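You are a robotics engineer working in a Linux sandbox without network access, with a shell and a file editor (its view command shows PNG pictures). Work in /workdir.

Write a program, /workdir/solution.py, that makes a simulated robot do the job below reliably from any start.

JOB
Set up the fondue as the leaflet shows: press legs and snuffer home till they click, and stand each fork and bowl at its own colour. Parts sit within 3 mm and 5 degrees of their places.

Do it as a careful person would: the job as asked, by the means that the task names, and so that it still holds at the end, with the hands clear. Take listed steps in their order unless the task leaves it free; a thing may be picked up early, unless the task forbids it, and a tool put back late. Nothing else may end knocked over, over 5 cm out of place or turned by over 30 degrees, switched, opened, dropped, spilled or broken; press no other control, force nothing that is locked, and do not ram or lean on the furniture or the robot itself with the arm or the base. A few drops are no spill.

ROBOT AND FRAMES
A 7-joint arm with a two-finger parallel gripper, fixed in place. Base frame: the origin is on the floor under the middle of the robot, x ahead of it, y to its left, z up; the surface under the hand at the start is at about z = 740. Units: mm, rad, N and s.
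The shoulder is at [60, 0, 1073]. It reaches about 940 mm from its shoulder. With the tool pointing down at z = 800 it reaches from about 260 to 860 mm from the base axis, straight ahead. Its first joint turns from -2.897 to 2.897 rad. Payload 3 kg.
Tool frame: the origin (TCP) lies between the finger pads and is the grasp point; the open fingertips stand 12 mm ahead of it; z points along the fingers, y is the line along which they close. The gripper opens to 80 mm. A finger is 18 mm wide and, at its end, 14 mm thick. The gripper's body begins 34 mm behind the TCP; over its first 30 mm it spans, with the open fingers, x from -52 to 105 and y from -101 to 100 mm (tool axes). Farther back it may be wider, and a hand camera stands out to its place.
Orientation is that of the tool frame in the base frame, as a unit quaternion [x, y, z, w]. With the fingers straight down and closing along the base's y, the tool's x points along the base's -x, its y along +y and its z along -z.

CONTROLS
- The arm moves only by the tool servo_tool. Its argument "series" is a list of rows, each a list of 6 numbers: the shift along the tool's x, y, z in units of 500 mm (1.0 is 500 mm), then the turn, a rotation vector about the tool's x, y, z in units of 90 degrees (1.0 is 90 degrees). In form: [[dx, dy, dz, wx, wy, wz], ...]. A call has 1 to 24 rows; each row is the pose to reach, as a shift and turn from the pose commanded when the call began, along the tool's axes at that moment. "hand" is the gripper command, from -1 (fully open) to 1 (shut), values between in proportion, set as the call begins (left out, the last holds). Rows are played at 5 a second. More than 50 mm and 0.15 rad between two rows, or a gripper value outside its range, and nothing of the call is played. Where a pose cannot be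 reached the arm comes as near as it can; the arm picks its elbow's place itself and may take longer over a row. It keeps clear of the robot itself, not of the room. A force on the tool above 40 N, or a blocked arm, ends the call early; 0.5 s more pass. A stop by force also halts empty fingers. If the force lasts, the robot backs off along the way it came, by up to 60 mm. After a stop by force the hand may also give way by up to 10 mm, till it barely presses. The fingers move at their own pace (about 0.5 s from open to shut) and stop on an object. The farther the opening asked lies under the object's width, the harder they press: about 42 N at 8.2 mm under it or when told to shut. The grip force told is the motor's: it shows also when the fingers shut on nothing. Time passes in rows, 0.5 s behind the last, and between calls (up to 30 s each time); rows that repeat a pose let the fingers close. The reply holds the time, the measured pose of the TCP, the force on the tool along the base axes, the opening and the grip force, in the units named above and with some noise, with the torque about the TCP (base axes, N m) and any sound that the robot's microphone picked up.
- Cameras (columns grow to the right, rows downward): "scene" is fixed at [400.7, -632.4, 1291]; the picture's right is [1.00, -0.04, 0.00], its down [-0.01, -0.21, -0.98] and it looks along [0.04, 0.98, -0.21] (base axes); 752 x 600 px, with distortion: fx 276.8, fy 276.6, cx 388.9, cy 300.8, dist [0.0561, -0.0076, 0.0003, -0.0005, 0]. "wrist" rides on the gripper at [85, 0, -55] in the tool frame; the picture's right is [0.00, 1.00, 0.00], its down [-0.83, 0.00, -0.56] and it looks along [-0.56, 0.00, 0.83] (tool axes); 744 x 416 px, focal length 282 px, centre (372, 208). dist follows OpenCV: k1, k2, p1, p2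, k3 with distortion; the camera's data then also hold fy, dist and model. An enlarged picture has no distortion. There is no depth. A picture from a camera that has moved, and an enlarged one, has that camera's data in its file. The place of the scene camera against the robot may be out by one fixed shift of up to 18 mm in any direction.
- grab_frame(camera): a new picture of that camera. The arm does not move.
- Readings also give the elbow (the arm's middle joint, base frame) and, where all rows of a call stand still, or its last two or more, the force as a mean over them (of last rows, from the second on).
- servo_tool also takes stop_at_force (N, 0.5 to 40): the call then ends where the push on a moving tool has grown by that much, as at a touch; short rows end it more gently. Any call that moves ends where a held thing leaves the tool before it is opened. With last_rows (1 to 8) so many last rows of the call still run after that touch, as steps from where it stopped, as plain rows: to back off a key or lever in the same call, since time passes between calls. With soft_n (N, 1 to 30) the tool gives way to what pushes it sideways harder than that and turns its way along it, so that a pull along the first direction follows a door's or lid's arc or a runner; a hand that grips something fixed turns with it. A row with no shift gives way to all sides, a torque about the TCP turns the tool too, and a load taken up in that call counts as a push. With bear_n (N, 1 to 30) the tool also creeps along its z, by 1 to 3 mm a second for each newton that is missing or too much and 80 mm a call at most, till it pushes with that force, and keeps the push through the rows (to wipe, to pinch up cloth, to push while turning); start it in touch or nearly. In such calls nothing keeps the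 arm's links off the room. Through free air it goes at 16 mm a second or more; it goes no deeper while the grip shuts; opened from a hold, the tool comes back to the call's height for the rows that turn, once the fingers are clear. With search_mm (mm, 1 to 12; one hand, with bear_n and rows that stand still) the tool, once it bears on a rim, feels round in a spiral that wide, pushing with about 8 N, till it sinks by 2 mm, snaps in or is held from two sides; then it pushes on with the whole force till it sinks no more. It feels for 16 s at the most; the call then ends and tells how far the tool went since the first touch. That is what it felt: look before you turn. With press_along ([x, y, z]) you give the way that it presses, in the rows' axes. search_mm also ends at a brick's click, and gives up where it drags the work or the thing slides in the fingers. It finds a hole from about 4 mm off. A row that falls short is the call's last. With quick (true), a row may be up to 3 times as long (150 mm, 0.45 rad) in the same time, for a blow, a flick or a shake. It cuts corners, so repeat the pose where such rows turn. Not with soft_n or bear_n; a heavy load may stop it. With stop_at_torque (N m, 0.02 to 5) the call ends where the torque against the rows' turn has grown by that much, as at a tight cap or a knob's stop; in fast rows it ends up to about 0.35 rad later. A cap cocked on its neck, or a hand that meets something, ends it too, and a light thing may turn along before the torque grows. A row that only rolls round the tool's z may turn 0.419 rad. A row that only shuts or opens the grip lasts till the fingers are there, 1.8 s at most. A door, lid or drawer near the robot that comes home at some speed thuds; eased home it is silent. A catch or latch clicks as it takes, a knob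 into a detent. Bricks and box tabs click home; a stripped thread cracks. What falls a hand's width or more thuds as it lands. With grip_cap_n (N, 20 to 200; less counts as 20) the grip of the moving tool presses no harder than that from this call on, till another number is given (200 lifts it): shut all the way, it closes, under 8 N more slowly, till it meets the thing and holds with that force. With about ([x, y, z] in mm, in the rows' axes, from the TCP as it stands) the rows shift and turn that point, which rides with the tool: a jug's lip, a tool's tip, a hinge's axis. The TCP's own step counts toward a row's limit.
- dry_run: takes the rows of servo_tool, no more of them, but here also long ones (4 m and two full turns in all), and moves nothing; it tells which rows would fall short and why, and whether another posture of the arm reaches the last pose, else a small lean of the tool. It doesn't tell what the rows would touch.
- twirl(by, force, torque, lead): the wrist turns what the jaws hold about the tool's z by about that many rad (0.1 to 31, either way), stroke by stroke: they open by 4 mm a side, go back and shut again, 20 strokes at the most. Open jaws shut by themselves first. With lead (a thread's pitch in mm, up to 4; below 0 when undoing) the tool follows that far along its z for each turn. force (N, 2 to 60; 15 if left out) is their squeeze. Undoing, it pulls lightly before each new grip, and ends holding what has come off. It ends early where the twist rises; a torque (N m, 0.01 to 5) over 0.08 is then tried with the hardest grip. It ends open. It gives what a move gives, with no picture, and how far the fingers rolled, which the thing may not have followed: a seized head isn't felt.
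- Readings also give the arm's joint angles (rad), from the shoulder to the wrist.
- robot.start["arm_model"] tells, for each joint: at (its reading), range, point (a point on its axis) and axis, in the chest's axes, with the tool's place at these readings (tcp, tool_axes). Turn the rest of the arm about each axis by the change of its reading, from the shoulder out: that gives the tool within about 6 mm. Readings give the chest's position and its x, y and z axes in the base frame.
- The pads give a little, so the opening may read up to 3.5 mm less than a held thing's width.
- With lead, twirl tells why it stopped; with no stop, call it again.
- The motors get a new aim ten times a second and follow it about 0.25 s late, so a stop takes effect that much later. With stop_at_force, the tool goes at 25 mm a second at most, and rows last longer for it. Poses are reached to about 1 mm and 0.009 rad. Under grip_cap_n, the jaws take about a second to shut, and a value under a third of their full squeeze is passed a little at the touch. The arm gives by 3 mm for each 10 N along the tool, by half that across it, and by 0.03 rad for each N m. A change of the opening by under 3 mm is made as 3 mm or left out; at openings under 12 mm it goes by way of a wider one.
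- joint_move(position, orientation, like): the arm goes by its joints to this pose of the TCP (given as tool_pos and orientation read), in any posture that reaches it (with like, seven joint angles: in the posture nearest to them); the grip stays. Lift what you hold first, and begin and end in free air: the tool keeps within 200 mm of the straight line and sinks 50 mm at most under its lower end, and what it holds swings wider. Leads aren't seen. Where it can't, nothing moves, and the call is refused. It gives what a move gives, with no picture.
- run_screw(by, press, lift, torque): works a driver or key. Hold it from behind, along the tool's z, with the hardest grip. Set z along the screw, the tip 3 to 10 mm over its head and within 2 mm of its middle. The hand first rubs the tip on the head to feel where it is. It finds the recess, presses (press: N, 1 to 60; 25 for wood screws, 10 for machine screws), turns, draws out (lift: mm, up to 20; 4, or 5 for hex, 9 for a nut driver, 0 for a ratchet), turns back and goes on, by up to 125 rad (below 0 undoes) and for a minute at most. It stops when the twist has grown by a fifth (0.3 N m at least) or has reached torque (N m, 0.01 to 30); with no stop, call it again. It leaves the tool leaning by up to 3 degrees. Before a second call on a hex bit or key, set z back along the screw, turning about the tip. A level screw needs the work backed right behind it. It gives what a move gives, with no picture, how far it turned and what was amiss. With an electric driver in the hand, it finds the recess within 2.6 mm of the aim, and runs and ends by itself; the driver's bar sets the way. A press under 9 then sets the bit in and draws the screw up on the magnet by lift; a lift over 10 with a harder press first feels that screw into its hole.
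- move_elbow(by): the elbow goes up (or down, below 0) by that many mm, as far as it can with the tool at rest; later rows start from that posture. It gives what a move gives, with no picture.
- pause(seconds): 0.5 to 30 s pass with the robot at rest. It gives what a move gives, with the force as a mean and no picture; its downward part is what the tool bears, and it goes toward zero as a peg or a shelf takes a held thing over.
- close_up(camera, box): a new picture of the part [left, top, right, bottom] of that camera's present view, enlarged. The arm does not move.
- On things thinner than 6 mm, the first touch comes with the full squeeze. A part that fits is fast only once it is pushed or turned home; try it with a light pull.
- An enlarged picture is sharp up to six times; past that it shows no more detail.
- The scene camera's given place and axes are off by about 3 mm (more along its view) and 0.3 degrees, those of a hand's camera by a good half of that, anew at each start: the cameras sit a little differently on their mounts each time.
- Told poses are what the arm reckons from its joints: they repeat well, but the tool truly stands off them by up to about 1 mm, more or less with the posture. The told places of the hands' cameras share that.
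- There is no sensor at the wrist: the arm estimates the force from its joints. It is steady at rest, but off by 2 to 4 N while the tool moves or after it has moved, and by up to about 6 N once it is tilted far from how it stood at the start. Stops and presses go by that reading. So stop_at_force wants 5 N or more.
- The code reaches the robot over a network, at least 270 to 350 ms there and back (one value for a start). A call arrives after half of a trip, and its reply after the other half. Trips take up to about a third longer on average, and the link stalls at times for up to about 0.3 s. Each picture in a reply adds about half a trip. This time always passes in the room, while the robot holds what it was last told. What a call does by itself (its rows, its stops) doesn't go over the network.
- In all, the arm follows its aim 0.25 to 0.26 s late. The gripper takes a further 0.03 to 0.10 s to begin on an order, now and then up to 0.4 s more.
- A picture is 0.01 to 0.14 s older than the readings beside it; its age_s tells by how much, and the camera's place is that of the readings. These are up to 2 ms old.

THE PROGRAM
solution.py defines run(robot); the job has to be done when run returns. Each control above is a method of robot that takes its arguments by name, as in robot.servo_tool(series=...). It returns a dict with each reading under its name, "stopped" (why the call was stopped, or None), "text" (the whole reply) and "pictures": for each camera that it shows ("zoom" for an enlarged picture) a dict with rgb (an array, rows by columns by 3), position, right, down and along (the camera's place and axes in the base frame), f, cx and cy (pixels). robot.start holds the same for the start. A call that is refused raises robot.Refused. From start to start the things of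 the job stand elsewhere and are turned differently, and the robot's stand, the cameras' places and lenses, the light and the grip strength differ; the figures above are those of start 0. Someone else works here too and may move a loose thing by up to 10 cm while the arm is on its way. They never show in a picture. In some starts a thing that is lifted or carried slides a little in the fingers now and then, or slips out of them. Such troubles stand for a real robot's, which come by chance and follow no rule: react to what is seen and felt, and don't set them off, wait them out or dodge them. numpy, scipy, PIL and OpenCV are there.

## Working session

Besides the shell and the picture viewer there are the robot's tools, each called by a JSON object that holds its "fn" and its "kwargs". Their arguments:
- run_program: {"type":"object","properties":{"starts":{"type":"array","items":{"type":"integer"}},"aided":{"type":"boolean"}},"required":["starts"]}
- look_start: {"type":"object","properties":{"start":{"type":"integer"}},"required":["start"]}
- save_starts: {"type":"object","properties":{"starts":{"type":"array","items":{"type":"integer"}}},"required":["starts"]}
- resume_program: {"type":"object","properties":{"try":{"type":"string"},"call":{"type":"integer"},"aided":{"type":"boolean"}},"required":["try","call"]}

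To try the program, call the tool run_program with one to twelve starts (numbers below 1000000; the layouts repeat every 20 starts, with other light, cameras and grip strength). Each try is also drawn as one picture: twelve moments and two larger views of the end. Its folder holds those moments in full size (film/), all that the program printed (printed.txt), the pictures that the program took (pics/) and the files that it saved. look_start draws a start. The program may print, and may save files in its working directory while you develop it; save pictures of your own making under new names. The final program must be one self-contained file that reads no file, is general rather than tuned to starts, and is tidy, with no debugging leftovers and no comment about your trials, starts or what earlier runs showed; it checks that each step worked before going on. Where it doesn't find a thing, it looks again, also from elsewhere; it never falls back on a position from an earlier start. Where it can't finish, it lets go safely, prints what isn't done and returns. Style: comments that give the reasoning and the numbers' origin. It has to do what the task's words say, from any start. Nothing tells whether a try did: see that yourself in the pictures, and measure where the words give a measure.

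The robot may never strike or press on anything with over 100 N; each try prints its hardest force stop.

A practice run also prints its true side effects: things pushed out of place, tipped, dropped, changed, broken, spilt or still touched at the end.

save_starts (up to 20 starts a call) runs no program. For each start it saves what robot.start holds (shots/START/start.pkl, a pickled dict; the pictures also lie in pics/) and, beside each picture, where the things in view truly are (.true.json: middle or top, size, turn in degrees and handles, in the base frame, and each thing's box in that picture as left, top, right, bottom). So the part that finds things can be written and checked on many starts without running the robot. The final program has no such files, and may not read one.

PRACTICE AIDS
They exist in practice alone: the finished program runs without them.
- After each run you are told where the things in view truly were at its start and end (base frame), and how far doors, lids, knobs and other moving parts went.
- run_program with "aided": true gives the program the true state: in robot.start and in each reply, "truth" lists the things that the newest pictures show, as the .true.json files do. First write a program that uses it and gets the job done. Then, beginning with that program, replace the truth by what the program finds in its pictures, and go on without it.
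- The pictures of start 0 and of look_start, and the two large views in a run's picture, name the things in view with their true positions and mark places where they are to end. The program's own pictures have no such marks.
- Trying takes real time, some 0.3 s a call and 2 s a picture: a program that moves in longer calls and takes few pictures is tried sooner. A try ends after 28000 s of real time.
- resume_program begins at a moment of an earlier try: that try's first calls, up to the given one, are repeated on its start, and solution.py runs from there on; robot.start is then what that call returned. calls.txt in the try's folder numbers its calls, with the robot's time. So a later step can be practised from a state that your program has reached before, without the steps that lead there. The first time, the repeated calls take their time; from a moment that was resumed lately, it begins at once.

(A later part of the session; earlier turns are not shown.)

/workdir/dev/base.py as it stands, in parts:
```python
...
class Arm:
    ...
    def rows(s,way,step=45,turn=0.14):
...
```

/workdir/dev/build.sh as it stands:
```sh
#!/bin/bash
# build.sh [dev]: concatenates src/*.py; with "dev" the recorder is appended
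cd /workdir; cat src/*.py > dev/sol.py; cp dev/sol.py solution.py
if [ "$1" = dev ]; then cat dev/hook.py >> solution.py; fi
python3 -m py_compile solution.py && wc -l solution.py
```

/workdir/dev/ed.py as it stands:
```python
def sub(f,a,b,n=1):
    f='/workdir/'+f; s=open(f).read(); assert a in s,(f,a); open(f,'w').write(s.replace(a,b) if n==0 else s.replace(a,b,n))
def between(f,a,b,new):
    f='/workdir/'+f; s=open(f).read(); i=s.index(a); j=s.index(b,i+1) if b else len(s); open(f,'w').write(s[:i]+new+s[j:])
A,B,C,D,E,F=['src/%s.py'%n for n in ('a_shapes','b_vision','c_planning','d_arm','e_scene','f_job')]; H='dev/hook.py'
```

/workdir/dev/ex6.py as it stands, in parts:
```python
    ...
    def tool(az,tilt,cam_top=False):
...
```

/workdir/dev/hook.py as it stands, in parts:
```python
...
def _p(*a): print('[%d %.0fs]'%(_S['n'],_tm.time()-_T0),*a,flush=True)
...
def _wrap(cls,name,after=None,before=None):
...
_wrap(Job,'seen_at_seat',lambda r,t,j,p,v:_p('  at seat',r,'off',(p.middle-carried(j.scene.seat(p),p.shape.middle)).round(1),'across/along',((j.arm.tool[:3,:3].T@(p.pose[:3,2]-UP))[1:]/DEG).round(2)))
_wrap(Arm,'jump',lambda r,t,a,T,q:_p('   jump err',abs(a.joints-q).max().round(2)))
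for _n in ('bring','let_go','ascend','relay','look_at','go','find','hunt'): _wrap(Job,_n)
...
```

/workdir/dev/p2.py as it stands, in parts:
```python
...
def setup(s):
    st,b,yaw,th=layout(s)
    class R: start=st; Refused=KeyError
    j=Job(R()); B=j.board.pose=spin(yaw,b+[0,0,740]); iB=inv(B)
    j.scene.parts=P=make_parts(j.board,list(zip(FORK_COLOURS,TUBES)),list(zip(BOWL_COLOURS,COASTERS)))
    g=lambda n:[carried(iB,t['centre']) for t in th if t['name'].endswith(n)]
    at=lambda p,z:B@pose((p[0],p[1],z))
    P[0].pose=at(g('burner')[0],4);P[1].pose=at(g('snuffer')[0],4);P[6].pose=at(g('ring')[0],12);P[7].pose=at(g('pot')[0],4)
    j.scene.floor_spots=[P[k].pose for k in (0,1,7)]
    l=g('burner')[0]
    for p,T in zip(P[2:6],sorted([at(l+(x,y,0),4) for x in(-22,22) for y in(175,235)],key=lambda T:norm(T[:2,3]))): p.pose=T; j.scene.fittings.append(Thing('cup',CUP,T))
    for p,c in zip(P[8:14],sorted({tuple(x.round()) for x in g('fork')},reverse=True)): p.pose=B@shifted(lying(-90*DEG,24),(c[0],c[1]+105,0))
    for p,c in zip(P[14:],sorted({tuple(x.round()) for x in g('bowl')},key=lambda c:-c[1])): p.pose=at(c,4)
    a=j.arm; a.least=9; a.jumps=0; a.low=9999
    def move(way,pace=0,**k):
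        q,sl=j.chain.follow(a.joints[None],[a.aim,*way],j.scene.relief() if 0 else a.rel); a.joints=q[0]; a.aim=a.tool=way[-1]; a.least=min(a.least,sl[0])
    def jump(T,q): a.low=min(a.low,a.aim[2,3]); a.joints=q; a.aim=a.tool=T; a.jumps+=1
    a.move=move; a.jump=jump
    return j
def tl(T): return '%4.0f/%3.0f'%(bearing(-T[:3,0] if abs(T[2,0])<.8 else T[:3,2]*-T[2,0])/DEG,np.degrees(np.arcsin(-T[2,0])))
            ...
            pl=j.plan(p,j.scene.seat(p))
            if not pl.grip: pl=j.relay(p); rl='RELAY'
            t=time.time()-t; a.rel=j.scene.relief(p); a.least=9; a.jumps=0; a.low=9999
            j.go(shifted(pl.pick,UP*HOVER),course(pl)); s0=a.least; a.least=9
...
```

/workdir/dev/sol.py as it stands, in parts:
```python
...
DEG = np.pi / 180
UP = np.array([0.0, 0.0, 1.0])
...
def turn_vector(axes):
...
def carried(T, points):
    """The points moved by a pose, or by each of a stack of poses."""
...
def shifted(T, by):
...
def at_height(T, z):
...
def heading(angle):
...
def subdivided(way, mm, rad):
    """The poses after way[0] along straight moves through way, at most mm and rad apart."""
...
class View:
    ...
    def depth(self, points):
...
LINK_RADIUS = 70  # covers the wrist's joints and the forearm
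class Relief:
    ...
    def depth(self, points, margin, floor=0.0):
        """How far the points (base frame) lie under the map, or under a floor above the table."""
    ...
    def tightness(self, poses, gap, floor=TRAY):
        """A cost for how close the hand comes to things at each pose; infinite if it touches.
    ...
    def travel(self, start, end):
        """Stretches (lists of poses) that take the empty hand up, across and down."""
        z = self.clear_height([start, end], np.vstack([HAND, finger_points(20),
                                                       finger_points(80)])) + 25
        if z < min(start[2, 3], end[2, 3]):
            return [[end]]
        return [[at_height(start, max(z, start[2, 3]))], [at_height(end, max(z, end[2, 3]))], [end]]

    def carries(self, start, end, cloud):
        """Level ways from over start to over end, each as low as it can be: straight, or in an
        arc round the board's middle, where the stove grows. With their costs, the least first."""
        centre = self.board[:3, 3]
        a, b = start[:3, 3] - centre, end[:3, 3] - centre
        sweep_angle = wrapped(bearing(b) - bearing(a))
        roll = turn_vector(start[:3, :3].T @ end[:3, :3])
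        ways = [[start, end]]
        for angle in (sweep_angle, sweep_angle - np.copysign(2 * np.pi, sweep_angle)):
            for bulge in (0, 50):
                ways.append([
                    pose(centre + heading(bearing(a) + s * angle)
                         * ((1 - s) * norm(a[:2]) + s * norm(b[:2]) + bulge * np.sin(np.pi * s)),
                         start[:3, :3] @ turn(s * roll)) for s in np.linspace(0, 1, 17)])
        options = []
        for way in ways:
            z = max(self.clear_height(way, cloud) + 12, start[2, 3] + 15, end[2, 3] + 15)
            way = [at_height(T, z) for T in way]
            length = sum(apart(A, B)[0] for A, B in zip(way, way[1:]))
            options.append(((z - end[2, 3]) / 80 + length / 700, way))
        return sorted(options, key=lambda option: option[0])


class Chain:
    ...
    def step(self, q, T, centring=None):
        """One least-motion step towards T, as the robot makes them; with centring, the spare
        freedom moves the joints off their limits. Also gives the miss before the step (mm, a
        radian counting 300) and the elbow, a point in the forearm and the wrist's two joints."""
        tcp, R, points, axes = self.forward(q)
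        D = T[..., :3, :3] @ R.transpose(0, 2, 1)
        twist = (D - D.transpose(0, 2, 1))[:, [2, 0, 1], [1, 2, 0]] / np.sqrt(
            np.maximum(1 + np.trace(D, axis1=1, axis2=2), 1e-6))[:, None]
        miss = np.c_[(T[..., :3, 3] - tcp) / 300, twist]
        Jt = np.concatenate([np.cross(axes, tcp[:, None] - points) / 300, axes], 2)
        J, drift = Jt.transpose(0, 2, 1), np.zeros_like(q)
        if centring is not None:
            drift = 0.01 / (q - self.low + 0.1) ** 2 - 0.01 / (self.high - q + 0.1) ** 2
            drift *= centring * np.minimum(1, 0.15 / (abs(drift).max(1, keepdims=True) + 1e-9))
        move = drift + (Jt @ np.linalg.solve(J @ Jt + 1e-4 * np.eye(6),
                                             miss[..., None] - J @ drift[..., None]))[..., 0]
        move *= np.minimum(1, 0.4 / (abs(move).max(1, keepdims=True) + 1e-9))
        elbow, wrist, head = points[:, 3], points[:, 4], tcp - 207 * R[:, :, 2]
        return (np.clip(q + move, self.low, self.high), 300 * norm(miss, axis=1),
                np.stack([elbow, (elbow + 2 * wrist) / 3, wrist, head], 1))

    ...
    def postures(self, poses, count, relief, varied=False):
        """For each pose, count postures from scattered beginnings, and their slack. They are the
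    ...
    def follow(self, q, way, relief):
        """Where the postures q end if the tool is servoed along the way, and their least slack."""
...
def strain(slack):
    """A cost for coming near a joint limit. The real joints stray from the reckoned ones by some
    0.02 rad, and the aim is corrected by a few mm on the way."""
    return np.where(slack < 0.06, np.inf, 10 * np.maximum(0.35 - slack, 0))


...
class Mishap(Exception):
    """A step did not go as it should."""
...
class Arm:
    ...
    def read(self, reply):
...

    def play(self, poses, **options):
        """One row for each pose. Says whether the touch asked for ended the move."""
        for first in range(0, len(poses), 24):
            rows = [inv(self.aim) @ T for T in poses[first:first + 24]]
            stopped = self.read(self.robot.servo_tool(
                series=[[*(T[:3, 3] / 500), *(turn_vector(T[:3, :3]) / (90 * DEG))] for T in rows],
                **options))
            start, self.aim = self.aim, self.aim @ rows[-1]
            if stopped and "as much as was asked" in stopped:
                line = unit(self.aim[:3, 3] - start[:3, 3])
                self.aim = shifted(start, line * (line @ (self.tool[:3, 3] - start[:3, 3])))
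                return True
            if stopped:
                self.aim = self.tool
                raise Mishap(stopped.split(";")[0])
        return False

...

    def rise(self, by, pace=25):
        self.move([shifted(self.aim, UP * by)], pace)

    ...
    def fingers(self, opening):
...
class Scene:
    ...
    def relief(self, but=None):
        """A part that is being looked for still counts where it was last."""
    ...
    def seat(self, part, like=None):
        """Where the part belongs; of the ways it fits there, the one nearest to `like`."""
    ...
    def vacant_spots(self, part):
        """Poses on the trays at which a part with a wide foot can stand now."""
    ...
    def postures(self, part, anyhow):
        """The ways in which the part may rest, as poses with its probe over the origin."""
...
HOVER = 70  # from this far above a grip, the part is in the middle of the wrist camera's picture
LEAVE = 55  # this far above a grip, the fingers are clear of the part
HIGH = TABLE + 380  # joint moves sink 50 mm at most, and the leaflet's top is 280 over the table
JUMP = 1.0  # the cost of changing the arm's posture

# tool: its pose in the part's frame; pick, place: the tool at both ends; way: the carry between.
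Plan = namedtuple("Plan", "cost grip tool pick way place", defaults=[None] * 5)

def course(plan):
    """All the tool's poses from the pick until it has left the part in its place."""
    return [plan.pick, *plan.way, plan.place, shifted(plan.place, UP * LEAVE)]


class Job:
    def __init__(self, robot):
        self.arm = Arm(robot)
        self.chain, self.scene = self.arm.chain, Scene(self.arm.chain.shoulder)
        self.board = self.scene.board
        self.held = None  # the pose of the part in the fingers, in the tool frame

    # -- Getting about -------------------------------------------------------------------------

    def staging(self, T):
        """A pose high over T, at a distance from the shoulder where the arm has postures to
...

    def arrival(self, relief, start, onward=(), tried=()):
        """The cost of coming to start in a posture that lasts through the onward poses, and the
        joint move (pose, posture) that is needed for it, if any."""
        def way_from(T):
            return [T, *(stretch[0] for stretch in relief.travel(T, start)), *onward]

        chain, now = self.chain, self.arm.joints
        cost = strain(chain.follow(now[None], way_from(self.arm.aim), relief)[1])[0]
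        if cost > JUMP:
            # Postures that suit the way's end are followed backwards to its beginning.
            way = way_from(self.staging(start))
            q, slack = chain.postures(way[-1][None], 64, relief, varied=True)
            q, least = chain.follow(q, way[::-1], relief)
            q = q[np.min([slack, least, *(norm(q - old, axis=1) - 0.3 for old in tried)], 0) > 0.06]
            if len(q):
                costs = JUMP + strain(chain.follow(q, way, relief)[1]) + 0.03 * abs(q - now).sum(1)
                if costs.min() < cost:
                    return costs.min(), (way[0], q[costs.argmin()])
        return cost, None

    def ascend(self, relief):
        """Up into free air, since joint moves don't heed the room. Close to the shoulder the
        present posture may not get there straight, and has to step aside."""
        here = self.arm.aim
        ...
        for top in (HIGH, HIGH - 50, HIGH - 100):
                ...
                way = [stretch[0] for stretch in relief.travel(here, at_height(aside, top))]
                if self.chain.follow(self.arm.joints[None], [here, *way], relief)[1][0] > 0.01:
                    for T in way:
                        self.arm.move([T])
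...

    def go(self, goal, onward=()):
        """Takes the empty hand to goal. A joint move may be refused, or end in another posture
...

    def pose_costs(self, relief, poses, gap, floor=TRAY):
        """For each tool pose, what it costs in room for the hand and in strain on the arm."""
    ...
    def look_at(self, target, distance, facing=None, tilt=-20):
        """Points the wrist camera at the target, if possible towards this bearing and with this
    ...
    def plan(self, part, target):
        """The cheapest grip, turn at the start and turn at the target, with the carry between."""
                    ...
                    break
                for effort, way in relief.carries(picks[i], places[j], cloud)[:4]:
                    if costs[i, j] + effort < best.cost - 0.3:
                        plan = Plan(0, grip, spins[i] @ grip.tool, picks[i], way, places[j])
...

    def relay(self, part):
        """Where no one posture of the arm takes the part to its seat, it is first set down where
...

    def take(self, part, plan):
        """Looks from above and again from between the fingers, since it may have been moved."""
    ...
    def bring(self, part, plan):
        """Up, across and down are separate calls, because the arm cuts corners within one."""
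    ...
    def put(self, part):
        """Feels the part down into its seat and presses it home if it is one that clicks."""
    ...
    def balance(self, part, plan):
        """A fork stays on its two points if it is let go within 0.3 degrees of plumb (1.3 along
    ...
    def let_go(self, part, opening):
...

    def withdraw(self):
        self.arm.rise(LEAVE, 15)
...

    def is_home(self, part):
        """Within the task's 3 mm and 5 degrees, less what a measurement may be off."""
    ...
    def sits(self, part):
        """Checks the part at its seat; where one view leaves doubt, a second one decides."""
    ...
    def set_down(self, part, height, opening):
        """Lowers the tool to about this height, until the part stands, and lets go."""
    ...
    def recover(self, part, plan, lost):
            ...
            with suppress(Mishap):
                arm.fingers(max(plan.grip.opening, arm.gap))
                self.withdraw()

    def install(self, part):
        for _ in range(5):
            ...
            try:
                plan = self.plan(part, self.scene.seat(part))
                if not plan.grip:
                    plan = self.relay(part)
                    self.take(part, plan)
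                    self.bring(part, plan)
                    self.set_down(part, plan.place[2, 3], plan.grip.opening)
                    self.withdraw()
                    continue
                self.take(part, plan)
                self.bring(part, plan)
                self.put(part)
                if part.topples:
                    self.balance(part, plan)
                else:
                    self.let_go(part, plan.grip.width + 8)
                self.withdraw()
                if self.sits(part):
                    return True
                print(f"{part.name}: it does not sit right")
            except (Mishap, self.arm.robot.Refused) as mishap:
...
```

```bash
cd /workdir/dev; ./x <<'EOF'
from ed import *
sub(C,'''        J, drift = Jt.transpose(0, 2, 1), np.zeros_like(q)
''','''        # A joint that is pushed against its limit drops out, and the others make up for it.
        push = (Jt @ np.linalg.solve(Jt.transpose(0, 2, 1) @ Jt + 1e-4 * np.eye(6),
                                     miss[..., None]))[..., 0]
        Jt[((q <= self.low) & (push < 0)) | ((q >= self.high) & (push > 0))] = 0
        J, drift = Jt.transpose(0, 2, 1), np.zeros_like(q)
''')
sub(C,'''    """A cost for coming near a joint limit. The real joints stray from the reckoned ones by some
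    0.02 rad, and the aim is corrected by a few mm on the way."""
    return np.where(slack < 0.06, np.inf, 10 * np.maximum(0.35 - slack, 0))''','''    """A cost for coming near a joint limit. The real joints stray from the reckoned ones by some
    0.02 rad, and the aim is corrected by a few mm on the way. At a limit, six joints remain."""
    return np.where(slack < 0, np.inf, 10 * np.maximum(0.35 - slack, 0) + 4 * (slack < 0.06))''')
sub(F,'''q = q[np.min([slack, least, *(norm(q - old, axis=1) - 0.3 for old in tried)], 0) > 0.06]''','''q = q[np.min([slack, least, *(norm(q - old, axis=1) - 0.4 for old in tried)], 0) >= 0]''')
sub(F,"relief)[1][0] > 0.01:","relief)[1][0] >= 0:")
EOF
./build.sh; export OMP_NUM_THREADS=1 FROM=14; ORDER=012 timeout 570 python3 p2.py 13 0 9 14 1 12 15 > /tmp/o1.txt 2>&1 & ORDER=102 timeout 570 python3 p2.py 13 0 9 14 1 12 15 > /tmp/o2.txt 2>&1; wait; grep -E 'layout|bowl|FAIL|LOW|slack.* (-|0\.0|0\.1)|Error|cost 1[0-9]' /tmp/o1.txt /tmp/o2.txt -h
```

```text
1657 solution.py
== layout 13 [453.  50.]
green bowl    7.1s cost 15.0 grip 1.5  180/-46 > -45/-46 z  956 n  2 slack 0.54 0.00 jumps 0  tight [0.6] [2.] 
yellow bowl   8.4s cost 11.9 grip 0.5  -22/ 30 >  68/ 30 z  821 n 17 slack 0.00 0.01 jumps 1  tight [0.] [0.6] 
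red bowl FAIL the arm finds no way up
review FAIL the arm finds no way up
== layout 0 [382. 315.]
green bowl    5.1s cost  8.1 grip 0.5   52/ 30 > 142/ 30 z 1011 n  2 slack 0.52 0.14 jumps 1  tight [0.] [0.6] 
yellow bowl   6.0s cost  8.8 grip 1.5  172/-46 >-120/-46 z  821 n 17 slack 0.19 0.13 jumps 1  tight [0.] [2.] 
red bowl FAIL the arm finds no way up
review FAIL the arm finds no way up
== layout 9 [510.  50.]
green bowl    6.6s cost  7.1 grip 0.5   52/ 30 > 142/ 30 z  956 n  2 slack 0.43 0.18 jumps 1  tight [0.] [0.6] 
yellow bowl   6.2s cost  5.9 grip 0.5  120/ 30 >  68/ 30 z  821 n 17 slack 0.19 0.29 jumps 1  tight [2.] [0.6] 
red bowl      8.7s cost  5.4 grip 0.5   75/ 30 >  30/ 30 z  811 n 17 slack 0.02 0.14 jumps 1 LOW 1020 tight [0.] [0.6] 
== layout 14 [501.  50.]
green bowl    3.2s cost  7.8 grip 0.5   52/ 30 > 150/ 30 z 1011 n  2 slack 0.27 0.20 jumps 1  tight [0.] [0.6] 
yellow bowl   3.9s cost  6.0 grip 0.5  120/ 30 >  68/ 30 z  821 n 17 slack 0.19 0.22 jumps 0  tight [2.] [0.6] 
red bowl      8.8s cost  5.4 grip 1.5 -165/-46 >-165/-46 z  811 n  2 slack 0.00 0.38 jumps 1 LOW 1070 tight [0.] [2.] 
== layout 1 [361. 431.]
green bowl    6.7s cost  6.7 grip 0.5   52/ 30 > 142/ 30 z 1011 n 17 slack 0.39 0.33 jumps 1  tight [0.] [0.6] 
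yellow bowl   2.0s cost  5.0 grip 1.5  172/-46 >-120/-46 z  821 n 17 slack 0.33 0.35 jumps 0  tight [0.] [2.] 
red bowl      4.7s cost  4.0 grip 1.5 -142/-46 >-142/-46 z  811 n  2 slack 0.37 0.53 jumps 0  tight [0.] [2.] 
== layout 12 [431. 431.]
green bowl    2.5s cost  5.7 grip 0.5   52/ 30 > 105/ 30 z 1011 n 17 slack 0.37 0.29 jumps 0  tight [0.] [0.6] 
yellow bowl   2.5s cost  5.3 grip 0.5   52/ 30 >  68/ 30 z  821 n 17 slack 0.26 0.16 jumps 1  tight [0.] [0.6] 
red bowl      3.2s cost  2.5 grip 0.5   82/ 30 >  30/ 30 z  811 n  2 slack 0.29 0.32 jumps 0  tight [0.] [0.6] 
== layout 15 [425. 355.]
green bowl    5.2s cost  6.4 grip 0.5   52/ 30 > 142/ 30 z 1011 n  2 slack 0.40 0.32 jumps 1  tight [0.] [0.6] 
yellow bowl   7.8s cost  6.3 grip 1.5  180/-46 >-120/-46 z  821 n 17 slack 0.33 0.31 jumps 1  tight [0.] [2.] 
red bowl FAIL the arm finds no way up
review FAIL the arm finds no way up
== layout 13 [453.  50.]
yellow bowl   8.9s cost 11.9 grip 0.5  -22/ 30 >  90/ 30 z  821 n 17 slack 0.10 0.00 jumps 1  tight [0.] [0.] 
green bowl    5.8s cost 15.4 grip 1.5  -98/-46 > -38/-46 z  956 n  2 slack 0.00 0.00 jumps 1 LOW 1020 tight [0.] [2.] 
red bowl      7.8s cost  5.7 grip 1.5  172/-46 >-165/-46 z  811 n  2 slack 0.00 0.36 jumps 1  tight [0.] [2.] 
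== layout 0 [382. 315.]
yellow bowl  11.3s cost  9.7 grip 1.5  180/-46 >-120/-46 z  821 n 17 slack 0.55 0.12 jumps 0  tight [2.] [2.] 
green bowl FAIL the arm finds no way up
red bowl FAIL the arm finds no way up
review FAIL the arm finds no way up
== layout 9 [510.  50.]
yellow bowl   4.1s cost  7.3 grip 0.5    7/ 30 >  52/ 30 z  821 n 17 slack 0.43 0.11 jumps 1  tight [0.] [2.] 
green bowl FAIL the arm finds no way up
red bowl      3.8s cost  4.1 grip 0.5   75/ 30 >  30/ 30 z  811 n  2 slack 0.15 0.34 jumps 0  tight [0.] [0.6] 
== layout 14 [501.  50.]
yellow bowl   4.5s cost  7.3 grip 0.5   52/ 30 >  52/ 30 z  821 n 17 slack 0.53 0.08 jumps 1  tight [0.] [2.] 
green bowl FAIL the arm finds no way up
red bowl FAIL the arm finds no way up
review FAIL the arm finds no way up
== layout 1 [361. 431.]
yellow bowl   3.2s cost  5.3 grip 0.5   45/ 30 >  68/ 30 z  821 n 17 slack 0.17 0.14 jumps 1  tight [0.] [0.6] 
green bowl FAIL the arm finds no way up
red bowl FAIL the arm finds no way up
review FAIL the arm finds no way up
== layout 12 [431. 431.]
yellow bowl   1.9s cost  4.7 grip 0.5   52/ 30 >  52/ 30 z  821 n 17 slack 0.51 0.34 jumps 1  tight [0.] [2.] 
green bowl FAIL the arm finds no way up
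red bowl      0.4s cost  1.7 grip 0.5   45/ 30 >  30/ 30 z  811 n  2 slack 0.35 0.36 jumps 0  tight [0.] [0.6] 
== layout 15 [425. 355.]
yellow bowl   4.2s cost  6.4 grip 0.5   52/ 30 >  90/ 30 z  956 n  2 slack 0.24 0.16 jumps 1  tight [0.] [0.] 
green bowl    3.3s cost  6.0 grip 0.5   90/ 30 > 150/ 30 z 1011 n  2 slack 0.19 0.35 jumps 1  tight [0.] [0.6] 
red bowl      4.3s cost  3.7 grip 0.5   68/ 30 >  30/ 30 z  811 n  2 slack 0.30 0.30 jumps 1  tight [0.] [0.6] 
```

```bash
cd /workdir/dev; cat > p9.py <<'EOF'
from p2 import *
np.set_printoptions(precision=2,suppress=True,linewidth=200)
j=setup(int(sys.argv[1])); a=j.arm; P=j.scene.parts; iB=inv(j.board.pose); ch=j.chain
a.rel=j.scene.relief()
for tgt in ((0,0,30),(-310,-20,30),(310,-20,30)): j.look_at(carried(j.board.pose,tgt),330)
P[14:]=[P[14+int(k)] for k in sys.argv[2]]
for p in P[:14]: p.pose=j.scene.seat(p); p.done=True
for p in P[14:14+int(sys.argv[3])]:
    pl=j.plan(p,j.scene.seat(p)); a.rel=j.scene.relief(p); j.go(shifted(pl.pick,UP*HOVER),course(pl)); p.pose=pl.place@inv(pl.tool); a.move(course(pl))
rel=j.scene.relief(); here=a.aim; q=a.joints[None]
print(tl(iB@here),q)
print([ (iB@s[0])[:3,3].round() for s in rel.travel(here,at_height(here,HIGH))],[ (iB@s[0])[:3,3].round() for s in rel.travel(here,j.staging(here))])
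for T in subdivided([here,at_height(here,HIGH)],25,1):
    b=q
    for _ in range(3): q,miss,links=ch.step(q,T)
    print(T[2,3].round(),q[0],'miss %.1f'%miss[0],'dq %.2f'%abs(q-b).max(),'depth',rel.depth(links[:,1:],LINK_RADIUS)[0].round(),'elbow',links[0,0].round())
EOF
OMP_NUM_THREADS=1 python3 p9.py 15 012 2 > /tmp/o1.txt & OMP_NUM_THREADS=1 python3 p9.py 12 102 1 > /tmp/o2.txt; wait; cat /tmp/o1.txt /tmp/o2.txt
```

```text
-120/-46 [[ 2.11  0.24 -1.23  2.7  -2.42  0.38 -0.08]]
[array([  -2., -109.,  380.])] [array([  -2., -109.,  214.]), array([-29.,  10., 380.]), array([-29.,  10., 380.])]
867.0 [ 2.5   0.13 -1.66  2.74 -2.31  0.4  -0.29] miss 1.3 dq 0.44 depth [-436. -275. -270.] elbow [  85.   84. 1387.]
890.0 [ 2.66  0.31 -1.81  2.71 -2.36  0.23 -0.16] miss 4.0 dq 0.18 depth [-452. -303. -296.] elbow [  25.  106. 1380.]
913.0 [ 2.75  0.4  -1.91  2.7  -2.38  0.12 -0.12] miss 0.1 dq 0.11 depth [-465. -324. -317.] elbow [  -2.  109. 1374.]
936.0 [ 2.81  0.48 -2.    2.68 -2.39  0.02 -0.11] miss 0.0 dq 0.10 depth [-478. -347. -340.] elbow [ -26.  108. 1369.]
959.0 [ 2.85  0.55 -2.06  2.66 -2.4  -0.07 -0.1 ] miss 0.0 dq 0.09 depth [-491. -370. -363.] elbow [ -45.  107. 1363.]
982.0 [ 2.86  0.6  -2.06  2.61 -2.57 -0.16  0.1 ] miss 1.1 dq 0.21 depth [-505. -394. -386.] elbow [ -61.  110. 1355.]
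1005.0 [ 2.86  0.61 -2.01  2.53 -2.86 -0.23  0.44] miss 6.2 dq 0.34 depth [-513. -438. -407.] elbow [ -66.  114. 1352.]
1028.0 [ 2.86  0.63 -2.05  2.48 -2.86 -0.3   0.42] miss 12.2 dq 0.07 depth [-528. -431. -430.] elbow [ -69.  113. 1351.]
1051.0 [ 2.86  0.64 -2.08  2.44 -2.86 -0.37  0.4 ] miss 16.9 dq 0.07 depth [-543. -454. -453.] elbow [ -71.  113. 1350.]
1074.0 [ 2.86  0.66 -2.12  2.39 -2.86 -0.44  0.37] miss 20.3 dq 0.07 depth [-559. -478. -477.] elbow [ -73.  112. 1349.]
1097.0 [ 2.86  0.8  -2.29  2.46 -2.48 -0.52 -0.09] miss 18.0 dq 0.47 depth [-579. -515. -506.] elbow [-101.  111. 1334.]
1120.0 [ 2.86  0.8  -2.31  2.41 -2.52 -0.58 -0.07] miss 0.0 dq 0.06 depth [-589. -531. -524.] elbow [-104.  111. 1332.]
  52/ 30 [[ 2.15  0.51 -1.17  2.7  -0.43 -0.1   1.4 ]]
[array([  -2., -109.,  380.])] [array([  -2., -109.,  138.]), array([  -5., -101.,  380.]), array([  -5., -101.,  380.])]
867.0 [ 2.27  0.44 -1.3   2.71 -0.44 -0.03  1.37] miss 0.0 dq 0.13 depth [-401. -298. -286.] elbow [  21.  171. 1349.]
890.0 [ 2.42  0.39 -1.46  2.72 -0.45  0.04  1.35] miss 0.1 dq 0.16 depth [-421. -320. -309.] elbow [  18.  146. 1362.]
913.0 [ 2.61  0.35 -1.67  2.72 -0.46  0.11  1.32] miss 0.1 dq 0.20 depth [-439. -341. -332.] elbow [  15.  121. 1373.]
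936.0 [ 2.83  0.33 -1.89  2.73 -0.44  0.18  1.28] miss 0.1 dq 0.22 depth [-455. -363. -355.] elbow [  10.   98. 1381.]
959.0 [ 2.86  0.53 -1.75  2.74  0.42  0.23  0.63] miss 35.3 dq 0.86 depth [-451. -363. -333.] elbow [ -32.  108. 1367.]
982.0 [ 2.85  0.78 -1.74  2.67  0.82  0.44  0.33] miss 1.9 dq 0.40 depth [-443. -380. -402.] elbow [-122.  137. 1308.]
1005.0 [ 2.86  0.92 -1.78  2.64  0.92  0.59  0.24] miss 2.4 dq 0.15 depth [-447. -400. -423.] elbow [-147.  143. 1281.]
1028.0 [ 2.85  1.04 -1.83  2.61  0.99  0.72  0.18] miss 0.0 dq 0.14 depth [-453. -424. -447.] elbow [-168.  151. 1251.]
1051.0 [ 2.86  1.07 -1.89  2.59  0.94  0.78  0.18] miss 0.0 dq 0.06 depth [-468. -447. -470.] elbow [-172.  148. 1249.]
1074.0 [ 2.86  1.1  -1.95  2.56  0.91  0.85  0.18] miss 0.0 dq 0.06 depth [-482. -470. -493.] elbow [-176.  147. 1245.]
1097.0 [ 2.86  1.11 -2.    2.53  0.87  0.9   0.18] miss 0.0 dq 0.05 depth [-497. -493. -516.] elbow [-176.  146. 1245.]
1120.0 [ 2.86  1.11 -2.05  2.5   0.84  0.95  0.19] miss 0.0 dq 0.05 depth [-513. -516. -539.] elbow [-176.  145. 1246.]
```

```bash
cd /workdir/dev; ./x <<'EOF'
from ed import *
sub(C,'def carries(self, start, end, cloud):','def carries(self, start, end, cloud, leave):')
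sub(C,'start[2, 3] + 15, end[2, 3] + 15)','start[2, 3] + 15, end[2, 3] + leave)')
sub(C,'''        arc round the board's middle, where the stove grows. With their costs, the least first."""''','''        arc round the board's middle, where the stove grows. With their costs, the least first.
        They pass at least `leave` over the end, so that the empty hand can go back by them."""''')
sub(F,'LEAVE = 55  # this far above a grip, the fingers are clear of the part\n','')
sub(F,'''def course(plan):
    """All the tool's poses from the pick until it has left the part in its place."""
    return [plan.pick, *plan.way, plan.place, shifted(plan.place, UP * LEAVE)]
''','''def course(plan):
    return [plan.pick, *plan.way, plan.place]


def leave(part, grip):
    """How far the hand rises until its fingertips, at most 15 mm under the TCP, clear the part."""
    return part.shape.height - grip.tool[2, 3] + 25
''')
sub(F,'''                for effort, way in relief.carries(picks[i], places[j], cloud)[:4]:
''','''                carries = relief.carries(picks[i], places[j], cloud, leave(part, grip))
                for effort, way in carries[:4]:
''')
sub(F,'''        self.held = None  # the pose of the part in the fingers, in the tool frame
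''','''        self.held = None  # the pose of the part in the fingers, in the tool frame
        self.way_back = []  # the carry that led to where the hand is, reversed
''')
between(F,'    def arrival(self','    def pose_costs','''    def arrival(self, relief, start, onward=(), shunned=()):
        """The cost of coming to start in a posture that lasts through the onward poses, and the
        joint move (pose, posture) that is needed for it, if any."""
        def way_from(T):
            return [T, *relief.travel(T, start), *onward]

        def allowed(q):
            return np.all([np.ones(len(q)), *(norm(q - old, axis=1) > 0.4 for old in shunned)], 0)

        chain, now, cost = self.chain, self.arm.joints[None], np.inf
        if allowed(now)[0]:
            cost = strain(chain.follow(now, way_from(self.arm.aim), relief)[1])[0]
        if cost > JUMP:
            # Postures that suit the way's end are followed backwards to its beginning.
            way = way_from(self.staging(start))
            q, slack = chain.postures(way[-1][None], 64, relief, varied=True)
            q, least = chain.follow(q, way[::-1], relief)
            q = q[(slack >= 0) & (least >= 0) & allowed(q)]
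            if len(q):
                # Postures far from the joints' middles tend to leave no way on afterwards.
                costs = (JUMP + strain(chain.follow(q, way, relief)[1])
                         + 0.03 * abs(q - now).sum(1) + 0.15 * abs(q[:, 0]))
                if costs.min() < cost:
                    return costs.min(), (way[0], q[costs.argmin()])
        return cost, None

    def ascend(self, relief):
        """Up into free air, since joint moves don't heed the room. Close to the shoulder the
        present posture may not get there straight: it goes back the way it came, or steps aside."""
        arm = self.arm
        for T in ([], self.way_back):
            here = T[-1] if T else arm.aim
            asides = [shifted(here, 120 * heading(a * DEG)) for a in range(0, 360, 45)]
            for aside in (self.staging(here), here, *asides):
                way = [*T, *relief.travel(here, at_height(aside, HIGH))]
                if self.chain.follow(arm.joints[None], [arm.aim, *way], relief)[1][0] >= 0:
                    return arm.travel(way)
        raise Mishap("the arm finds no way up")

    def go(self, goal, onward=()):
        """Takes the empty hand to goal. The robot's own dry run has the last word on a way; and a
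        joint move may be refused, or end in another posture than was asked."""
        arm, relief, shunned = self.arm, self.scene.relief(), []
        for _ in range(6):
            cost, jump = self.arrival(relief, goal, onward, shunned)
            if np.isinf(cost):
                break
            if jump:
                self.ascend(relief)
                self.way_back = []
                try:
                    arm.jump(*jump)
                except arm.robot.Refused:
                    shunned.append(jump[1])
                    continue
            way = relief.travel(arm.aim, goal)
            slack = self.chain.follow(arm.joints[None], [arm.aim, *way, *onward], relief)[1]
            if strain(slack)[0] < cost + 2 and arm.reaches([*way, *onward]):
                self.way_back = []
                return arm.travel(way)
            shunned += [arm.joints, jump[1]] if jump else [arm.joints]
        raise Mishap("the arm finds no posture for it")

''')
sub(C,'''        """Stretches (lists of poses) that take the empty hand up, across and down."""''','''        """The corners of a way that takes the empty hand up, across and down."""''')
sub(C,'''            return [[end]]
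        return [[at_height(start, max(z, start[2, 3]))], [at_height(end, max(z, end[2, 3]))], [end]]''','''            return [end]
        return [at_height(start, max(z, start[2, 3])), at_height(end, max(z, end[2, 3])), end]''')
sub(D,'''    def rise(self''','''    def travel(self, way):
        """The arm cuts corners within a call, so each rise or descent is a call of its own."""
        stretch = []
        for T, then in zip(way, [*way[1:], None]):
            before = stretch[-1] if stretch else self.aim
            stretch.append(T)
            if then is None or np.ptp([before[2, 3], T[2, 3], then[2, 3]]) > 0.1:
                self.move(stretch)
                stretch = []

    def reaches(self, way):
        """Whether the robot itself reckons that it can follow the way, which it takes in 24 rows."""
        way = [way[int(round(i))] for i in np.linspace(0, len(way) - 1, min(len(way), 24))]
        return "would fall short" not in self.robot.dry_run(series=self.rows(way))

    def rise(self''')
sub(D,'''    def play(self, poses, **options):''','''    def rows(self, poses):
        return [[*(T[:3, 3] / 500), *(turn_vector(T[:3, :3]) / (90 * DEG))]
                for T in inv(self.aim) @ np.array(poses)]

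    def play(self, poses, **options):''')
sub(D,'''            rows = [inv(self.aim) @ T for T in poses[first:first + 24]]
            stopped = self.read(self.robot.servo_tool(
                series=[[*(T[:3, 3] / 500), *(turn_vector(T[:3, :3]) / (90 * DEG))] for T in rows],
                **options))
            start, self.aim = self.aim, self.aim @ rows[-1]
''','''            some = poses[first:first + 24]
            stopped = self.read(self.robot.servo_tool(series=self.rows(some), **options))
            start, self.aim = self.aim, some[-1]
''')
between(F,'    def relay(self','    def take(self','''    def relay(self, part, bound):
        """A plan for setting the part down where another has left room, if that carry and the one
        from there to the seat both cost less than bound."""
        now, spots = part.pose, []
        for spot in self.scene.vacant_spots(part):
            part.pose = spot
            spots.append((self.plan(part, self.scene.seat(part)).cost, spot))
        part.pose = now
        for cost, spot in sorted(spots, key=lambda option: option[0]):
            if cost < bound:
                plan = self.plan(part, spot)
                if plan.cost < bound:
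                    return plan
        return None

''')
between(F,'    def withdraw(self','    def is_home','''    def withdraw(self, part, plan):
        self.arm.rise(leave(part, plan.grip), 15)
        if np.isfinite(self.scene.relief().tightness(self.arm.tool[None], 80)[0]):
            self.arm.fingers(80)

''')
sub(F,'''                arm.fingers(max(plan.grip.opening, arm.gap))
                self.withdraw()
''','''                arm.fingers(max(plan.grip.opening, arm.gap))
                arm.rise(HOVER, 15)
                arm.fingers(80)
''')
between(F,'''                plan = self.plan(part, self.scene.seat(part))
                if not plan.grip:''','''                if self.sits(part):''','''                plan = self.plan(part, self.scene.seat(part))
                relay = self.relay(part, plan.cost - 3) if plan.cost > AWKWARD else None
                plan = relay or plan
                if not plan.grip:
                    raise Mishap("no grip takes it to its seat")
                self.take(part, plan)
                self.bring(part, plan)
                if relay:
                    self.set_down(part, plan.place[2, 3], plan.grip.opening)
                else:
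                    self.put(part)
                    if part.topples:
                        self.balance(part, plan)
                    else:
                        self.let_go(part, plan.grip.width + 8)
                self.withdraw(part, plan)
                if relay:
                    continue
''')
sub(F,'''        self.arm.rise(leave(part, plan.grip), 15)
''','''        self.arm.rise(leave(part, plan.grip), 15)
        self.way_back = plan.way[::-1]
''')
sub(F,'''JUMP = 1.0  # the cost of changing the arm's posture
''','''JUMP = 1.0  # the cost of changing the arm's posture
AWKWARD = 10  # a plan that costs more than this comes very near a joint's limit or another thing
''')
sub('dev/p2.py',"""            if not pl.grip: pl=j.relay(p); rl='RELAY'
""","""            r=j.relay(p,pl.cost-3) if pl.cost>AWKWARD else None
            if r: pl=r; rl='RELAY'
            if not pl.grip: raise Mishap('no plan')
""")
sub('dev/p2.py',"        a.move(course(pl))\n","        a.move([*course(pl),shifted(pl.place,UP*leave(p,pl.grip))]); j.way_back=pl.way[::-1]\n")
sub('dev/p2.py',"a.move=move; a.jump=jump","a.move=move; a.jump=jump; a.reaches=lambda w:True")
sub(H,"_wrap(Arm,'jump',","_wrap(Arm,'reaches',lambda r,t,a,w:r or _p('   DRY',_S['log'][-1][2]['text']))\n_wrap(Arm,'jump',")
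EOF
./build.sh; export OMP_NUM_THREADS=1 FROM=14; ORDER=012 timeout 570 python3 p2.py 13 0 9 14 1 12 15 > /tmp/o1.txt 2>&1 & ORDER=102 timeout 570 python3 p2.py 13 0 9 14 1 12 15 > /tmp/o2.txt 2>&1; wait; grep -E 'layout|bowl|FAIL|LOW|slack.* (-|0\.0|0\.1)|Error|cost 1[0-9]' /tmp/o1.txt /tmp/o2.txt -h
```

```text
1699 solution.py
== layout 13 [453.  50.]
green bowl   27.6s cost  5.9 grip 0.5   52/ 30 > 112/ 30 z 1011 n  2 slack 0.44 0.36 jumps 1  tight [0.] [0.] RELAY
green bowl    2.5s cost  4.0 grip 0.5   67/ 30 > 142/ 30 z  821 n 17 slack 0.50 0.33 jumps 1  tight [0.] [0.6] 
yellow bowl  28.0s cost 12.1 grip 0.5  -22/ 30 >  68/ 30 z  821 n 17 slack 0.11 0.02 jumps 1  tight [0.] [0.6] 
red bowl      6.9s cost  5.6 grip 1.5 -165/-46 >-165/-46 z  821 n  2 slack 0.02 0.41 jumps 1  tight [0.] [2.] 
== layout 0 [382. 315.]
green bowl    3.7s cost  8.1 grip 0.5   52/ 30 > 142/ 30 z 1011 n  2 slack 0.52 0.14 jumps 1  tight [0.] [0.6] 
yellow bowl FAIL the arm finds no way up
red bowl FAIL the arm finds no way up
review FAIL the arm finds no way up
== layout 9 [510.  50.]
green bowl    5.5s cost  7.3 grip 0.5   52/ 30 > 142/ 30 z  956 n  2 slack 0.44 0.18 jumps 1  tight [0.] [0.6] 
yellow bowl   4.8s cost  6.0 grip 0.5  120/ 30 >  68/ 30 z  821 n 17 slack 0.17 0.26 jumps 0  tight [2.] [0.6] 
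red bowl      9.0s cost  5.6 grip 1.5 -165/-46 >-165/-46 z  821 n  2 slack 0.26 0.53 jumps 1  tight [0.] [2.] 
== layout 14 [501.  50.]
green bowl    3.2s cost  8.0 grip 0.5   52/ 30 > 150/ 30 z 1011 n  2 slack 0.29 0.20 jumps 1  tight [0.] [0.6] 
yellow bowl   3.9s cost  6.0 grip 0.5  120/ 30 >  68/ 30 z  821 n 17 slack 0.19 0.23 jumps 0  tight [2.] [0.6] 
red bowl     13.5s cost  5.6 grip 1.5 -165/-46 >-165/-46 z  821 n  2 slack 0.23 0.49 jumps 1  tight [0.] [2.] 
== layout 1 [361. 431.]
green bowl    8.0s cost  6.9 grip 0.5   52/ 30 > 142/ 30 z 1011 n 17 slack 0.39 0.33 jumps 1  tight [0.] [0.6] 
yellow bowl   2.1s cost  5.0 grip 1.5  172/-46 >-120/-46 z  821 n 17 slack 0.33 0.37 jumps 0  tight [0.] [2.] 
red bowl      5.4s cost  4.2 grip 1.5 -142/-46 >-142/-46 z  821 n  2 slack 0.36 0.54 jumps 0  tight [0.] [2.] 
== layout 12 [431. 431.]
green bowl    2.9s cost  5.7 grip 0.5   52/ 30 > 105/ 30 z 1011 n 17 slack 0.37 0.29 jumps 0  tight [0.] [0.6] 
yellow bowl   2.8s cost  5.3 grip 1.5  172/-46 >-120/-46 z  821 n 17 slack 0.30 0.45 jumps 0  tight [0.] [2.] 
red bowl      4.8s cost  3.7 grip 0.5   82/ 30 >  30/ 30 z  821 n  2 slack 0.38 0.32 jumps 1  tight [0.] [0.6] 
== layout 15 [425. 355.]
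green bowl    3.6s cost  6.6 grip 0.5   52/ 30 > 142/ 30 z 1011 n  2 slack 0.53 0.31 jumps 1  tight [0.] [0.6] 
yellow bowl   6.6s cost  5.5 grip 1.5  180/-46 >-120/-46 z  821 n 17 slack 0.37 0.28 jumps 0  tight [0.] [2.] 
red bowl      5.7s cost  4.7 grip 1.5 -142/-46 >-142/-46 z  821 n  2 slack 0.29 0.45 jumps 0  tight [0.] [2.] 
== layout 13 [453.  50.]
yellow bowl  29.3s cost 11.9 grip 0.5  -22/ 30 >  90/ 30 z  821 n 17 slack 0.10 0.00 jumps 1  tight [0.] [0.] 
green bowl   28.3s cost  5.9 grip 0.5   75/ 30 > 112/ 30 z 1011 n  2 slack 0.00 0.36 jumps 1  tight [0.] [0.] RELAY
green bowl    1.5s cost  4.2 grip 0.5  142/ 30 > 150/ 30 z  821 n 17 slack 0.50 0.13 jumps 0  tight [0.] [0.6] 
red bowl      8.4s cost  5.5 grip 1.5 -165/-46 >-165/-46 z  821 n  2 slack 0.13 0.41 jumps 1  tight [0.] [2.] 
== layout 0 [382. 315.]
yellow bowl   7.6s cost  9.5 grip 1.5  180/-46 >-120/-46 z  821 n 17 slack 0.55 0.14 jumps 0  tight [2.] [2.] 
green bowl    2.6s cost  7.3 grip 0.5   68/ 30 > 150/ 30 z  837 n 17 slack 0.13 0.06 jumps 1  tight [0.] [0.6] 
red bowl      6.1s cost  5.5 grip 1.5 -165/-46 >-165/-46 z  821 n  2 slack 0.08 0.47 jumps 1  tight [0.] [2.] 
== layout 9 [510.  50.]
yellow bowl   3.6s cost  7.3 grip 0.5    7/ 30 >  52/ 30 z  821 n 17 slack 0.45 0.12 jumps 1  tight [0.] [2.] 
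green bowl FAIL the arm finds no way up
red bowl FAIL the arm finds no way up
review FAIL the arm finds no way up
== layout 14 [501.  50.]
yellow bowl   5.2s cost  7.8 grip 0.5   52/ 30 >  52/ 30 z  821 n 17 slack 0.49 0.06 jumps 1  tight [0.] [2.] 
green bowl    2.0s cost  7.9 grip 0.5   75/ 30 > 150/ 30 z 1011 n  2 slack 0.06 0.20 jumps 1  tight [0.] [0.6] 
red bowl     10.4s cost  5.5 grip 1.5 -165/-46 >-165/-46 z  821 n  2 slack 0.20 0.49 jumps 1  tight [0.] [2.] 
== layout 1 [361. 431.]
yellow bowl   3.6s cost  5.9 grip 0.5   45/ 30 >  68/ 30 z  821 n 17 slack 0.29 0.10 jumps 1  tight [0.] [0.6] 
green bowl    3.8s cost  5.6 grip 0.5   38/ 30 > 150/ 30 z  956 n  2 slack 0.18 0.34 jumps 1  tight [0.] [0.6] 
red bowl      7.5s cost  4.7 grip 1.5  120/-46 >-165/-46 z  821 n  2 slack 0.35 0.53 jumps 0  tight [0.] [2.] 
== layout 12 [431. 431.]
yellow bowl   2.5s cost  4.8 grip 0.5   52/ 30 >  52/ 30 z  821 n 17 slack 0.52 0.33 jumps 1  tight [0.] [2.] 
green bowl    1.2s cost  5.4 grip 0.5   68/ 30 > 150/ 30 z 1011 n  2 slack 0.29 0.31 jumps 0  tight [0.] [0.6] 
red bowl      2.4s cost  3.7 grip 0.5   82/ 30 >  30/ 30 z  821 n  2 slack 0.42 0.32 jumps 1  tight [0.] [0.6] 
== layout 15 [425. 355.]
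yellow bowl   4.5s cost  6.2 grip 0.5   52/ 30 >  90/ 30 z  956 n  2 slack 0.38 0.19 jumps 1  tight [0.] [0.] 
green bowl    3.9s cost  6.3 grip 0.5   90/ 30 > 150/ 30 z 1011 n  2 slack 0.19 0.34 jumps 1  tight [0.] [0.6] 
red bowl      8.9s cost  4.6 grip 1.5  158/-46 >-165/-46 z  821 n  2 slack 0.34 0.46 jumps 0  tight [0.] [2.] 
```

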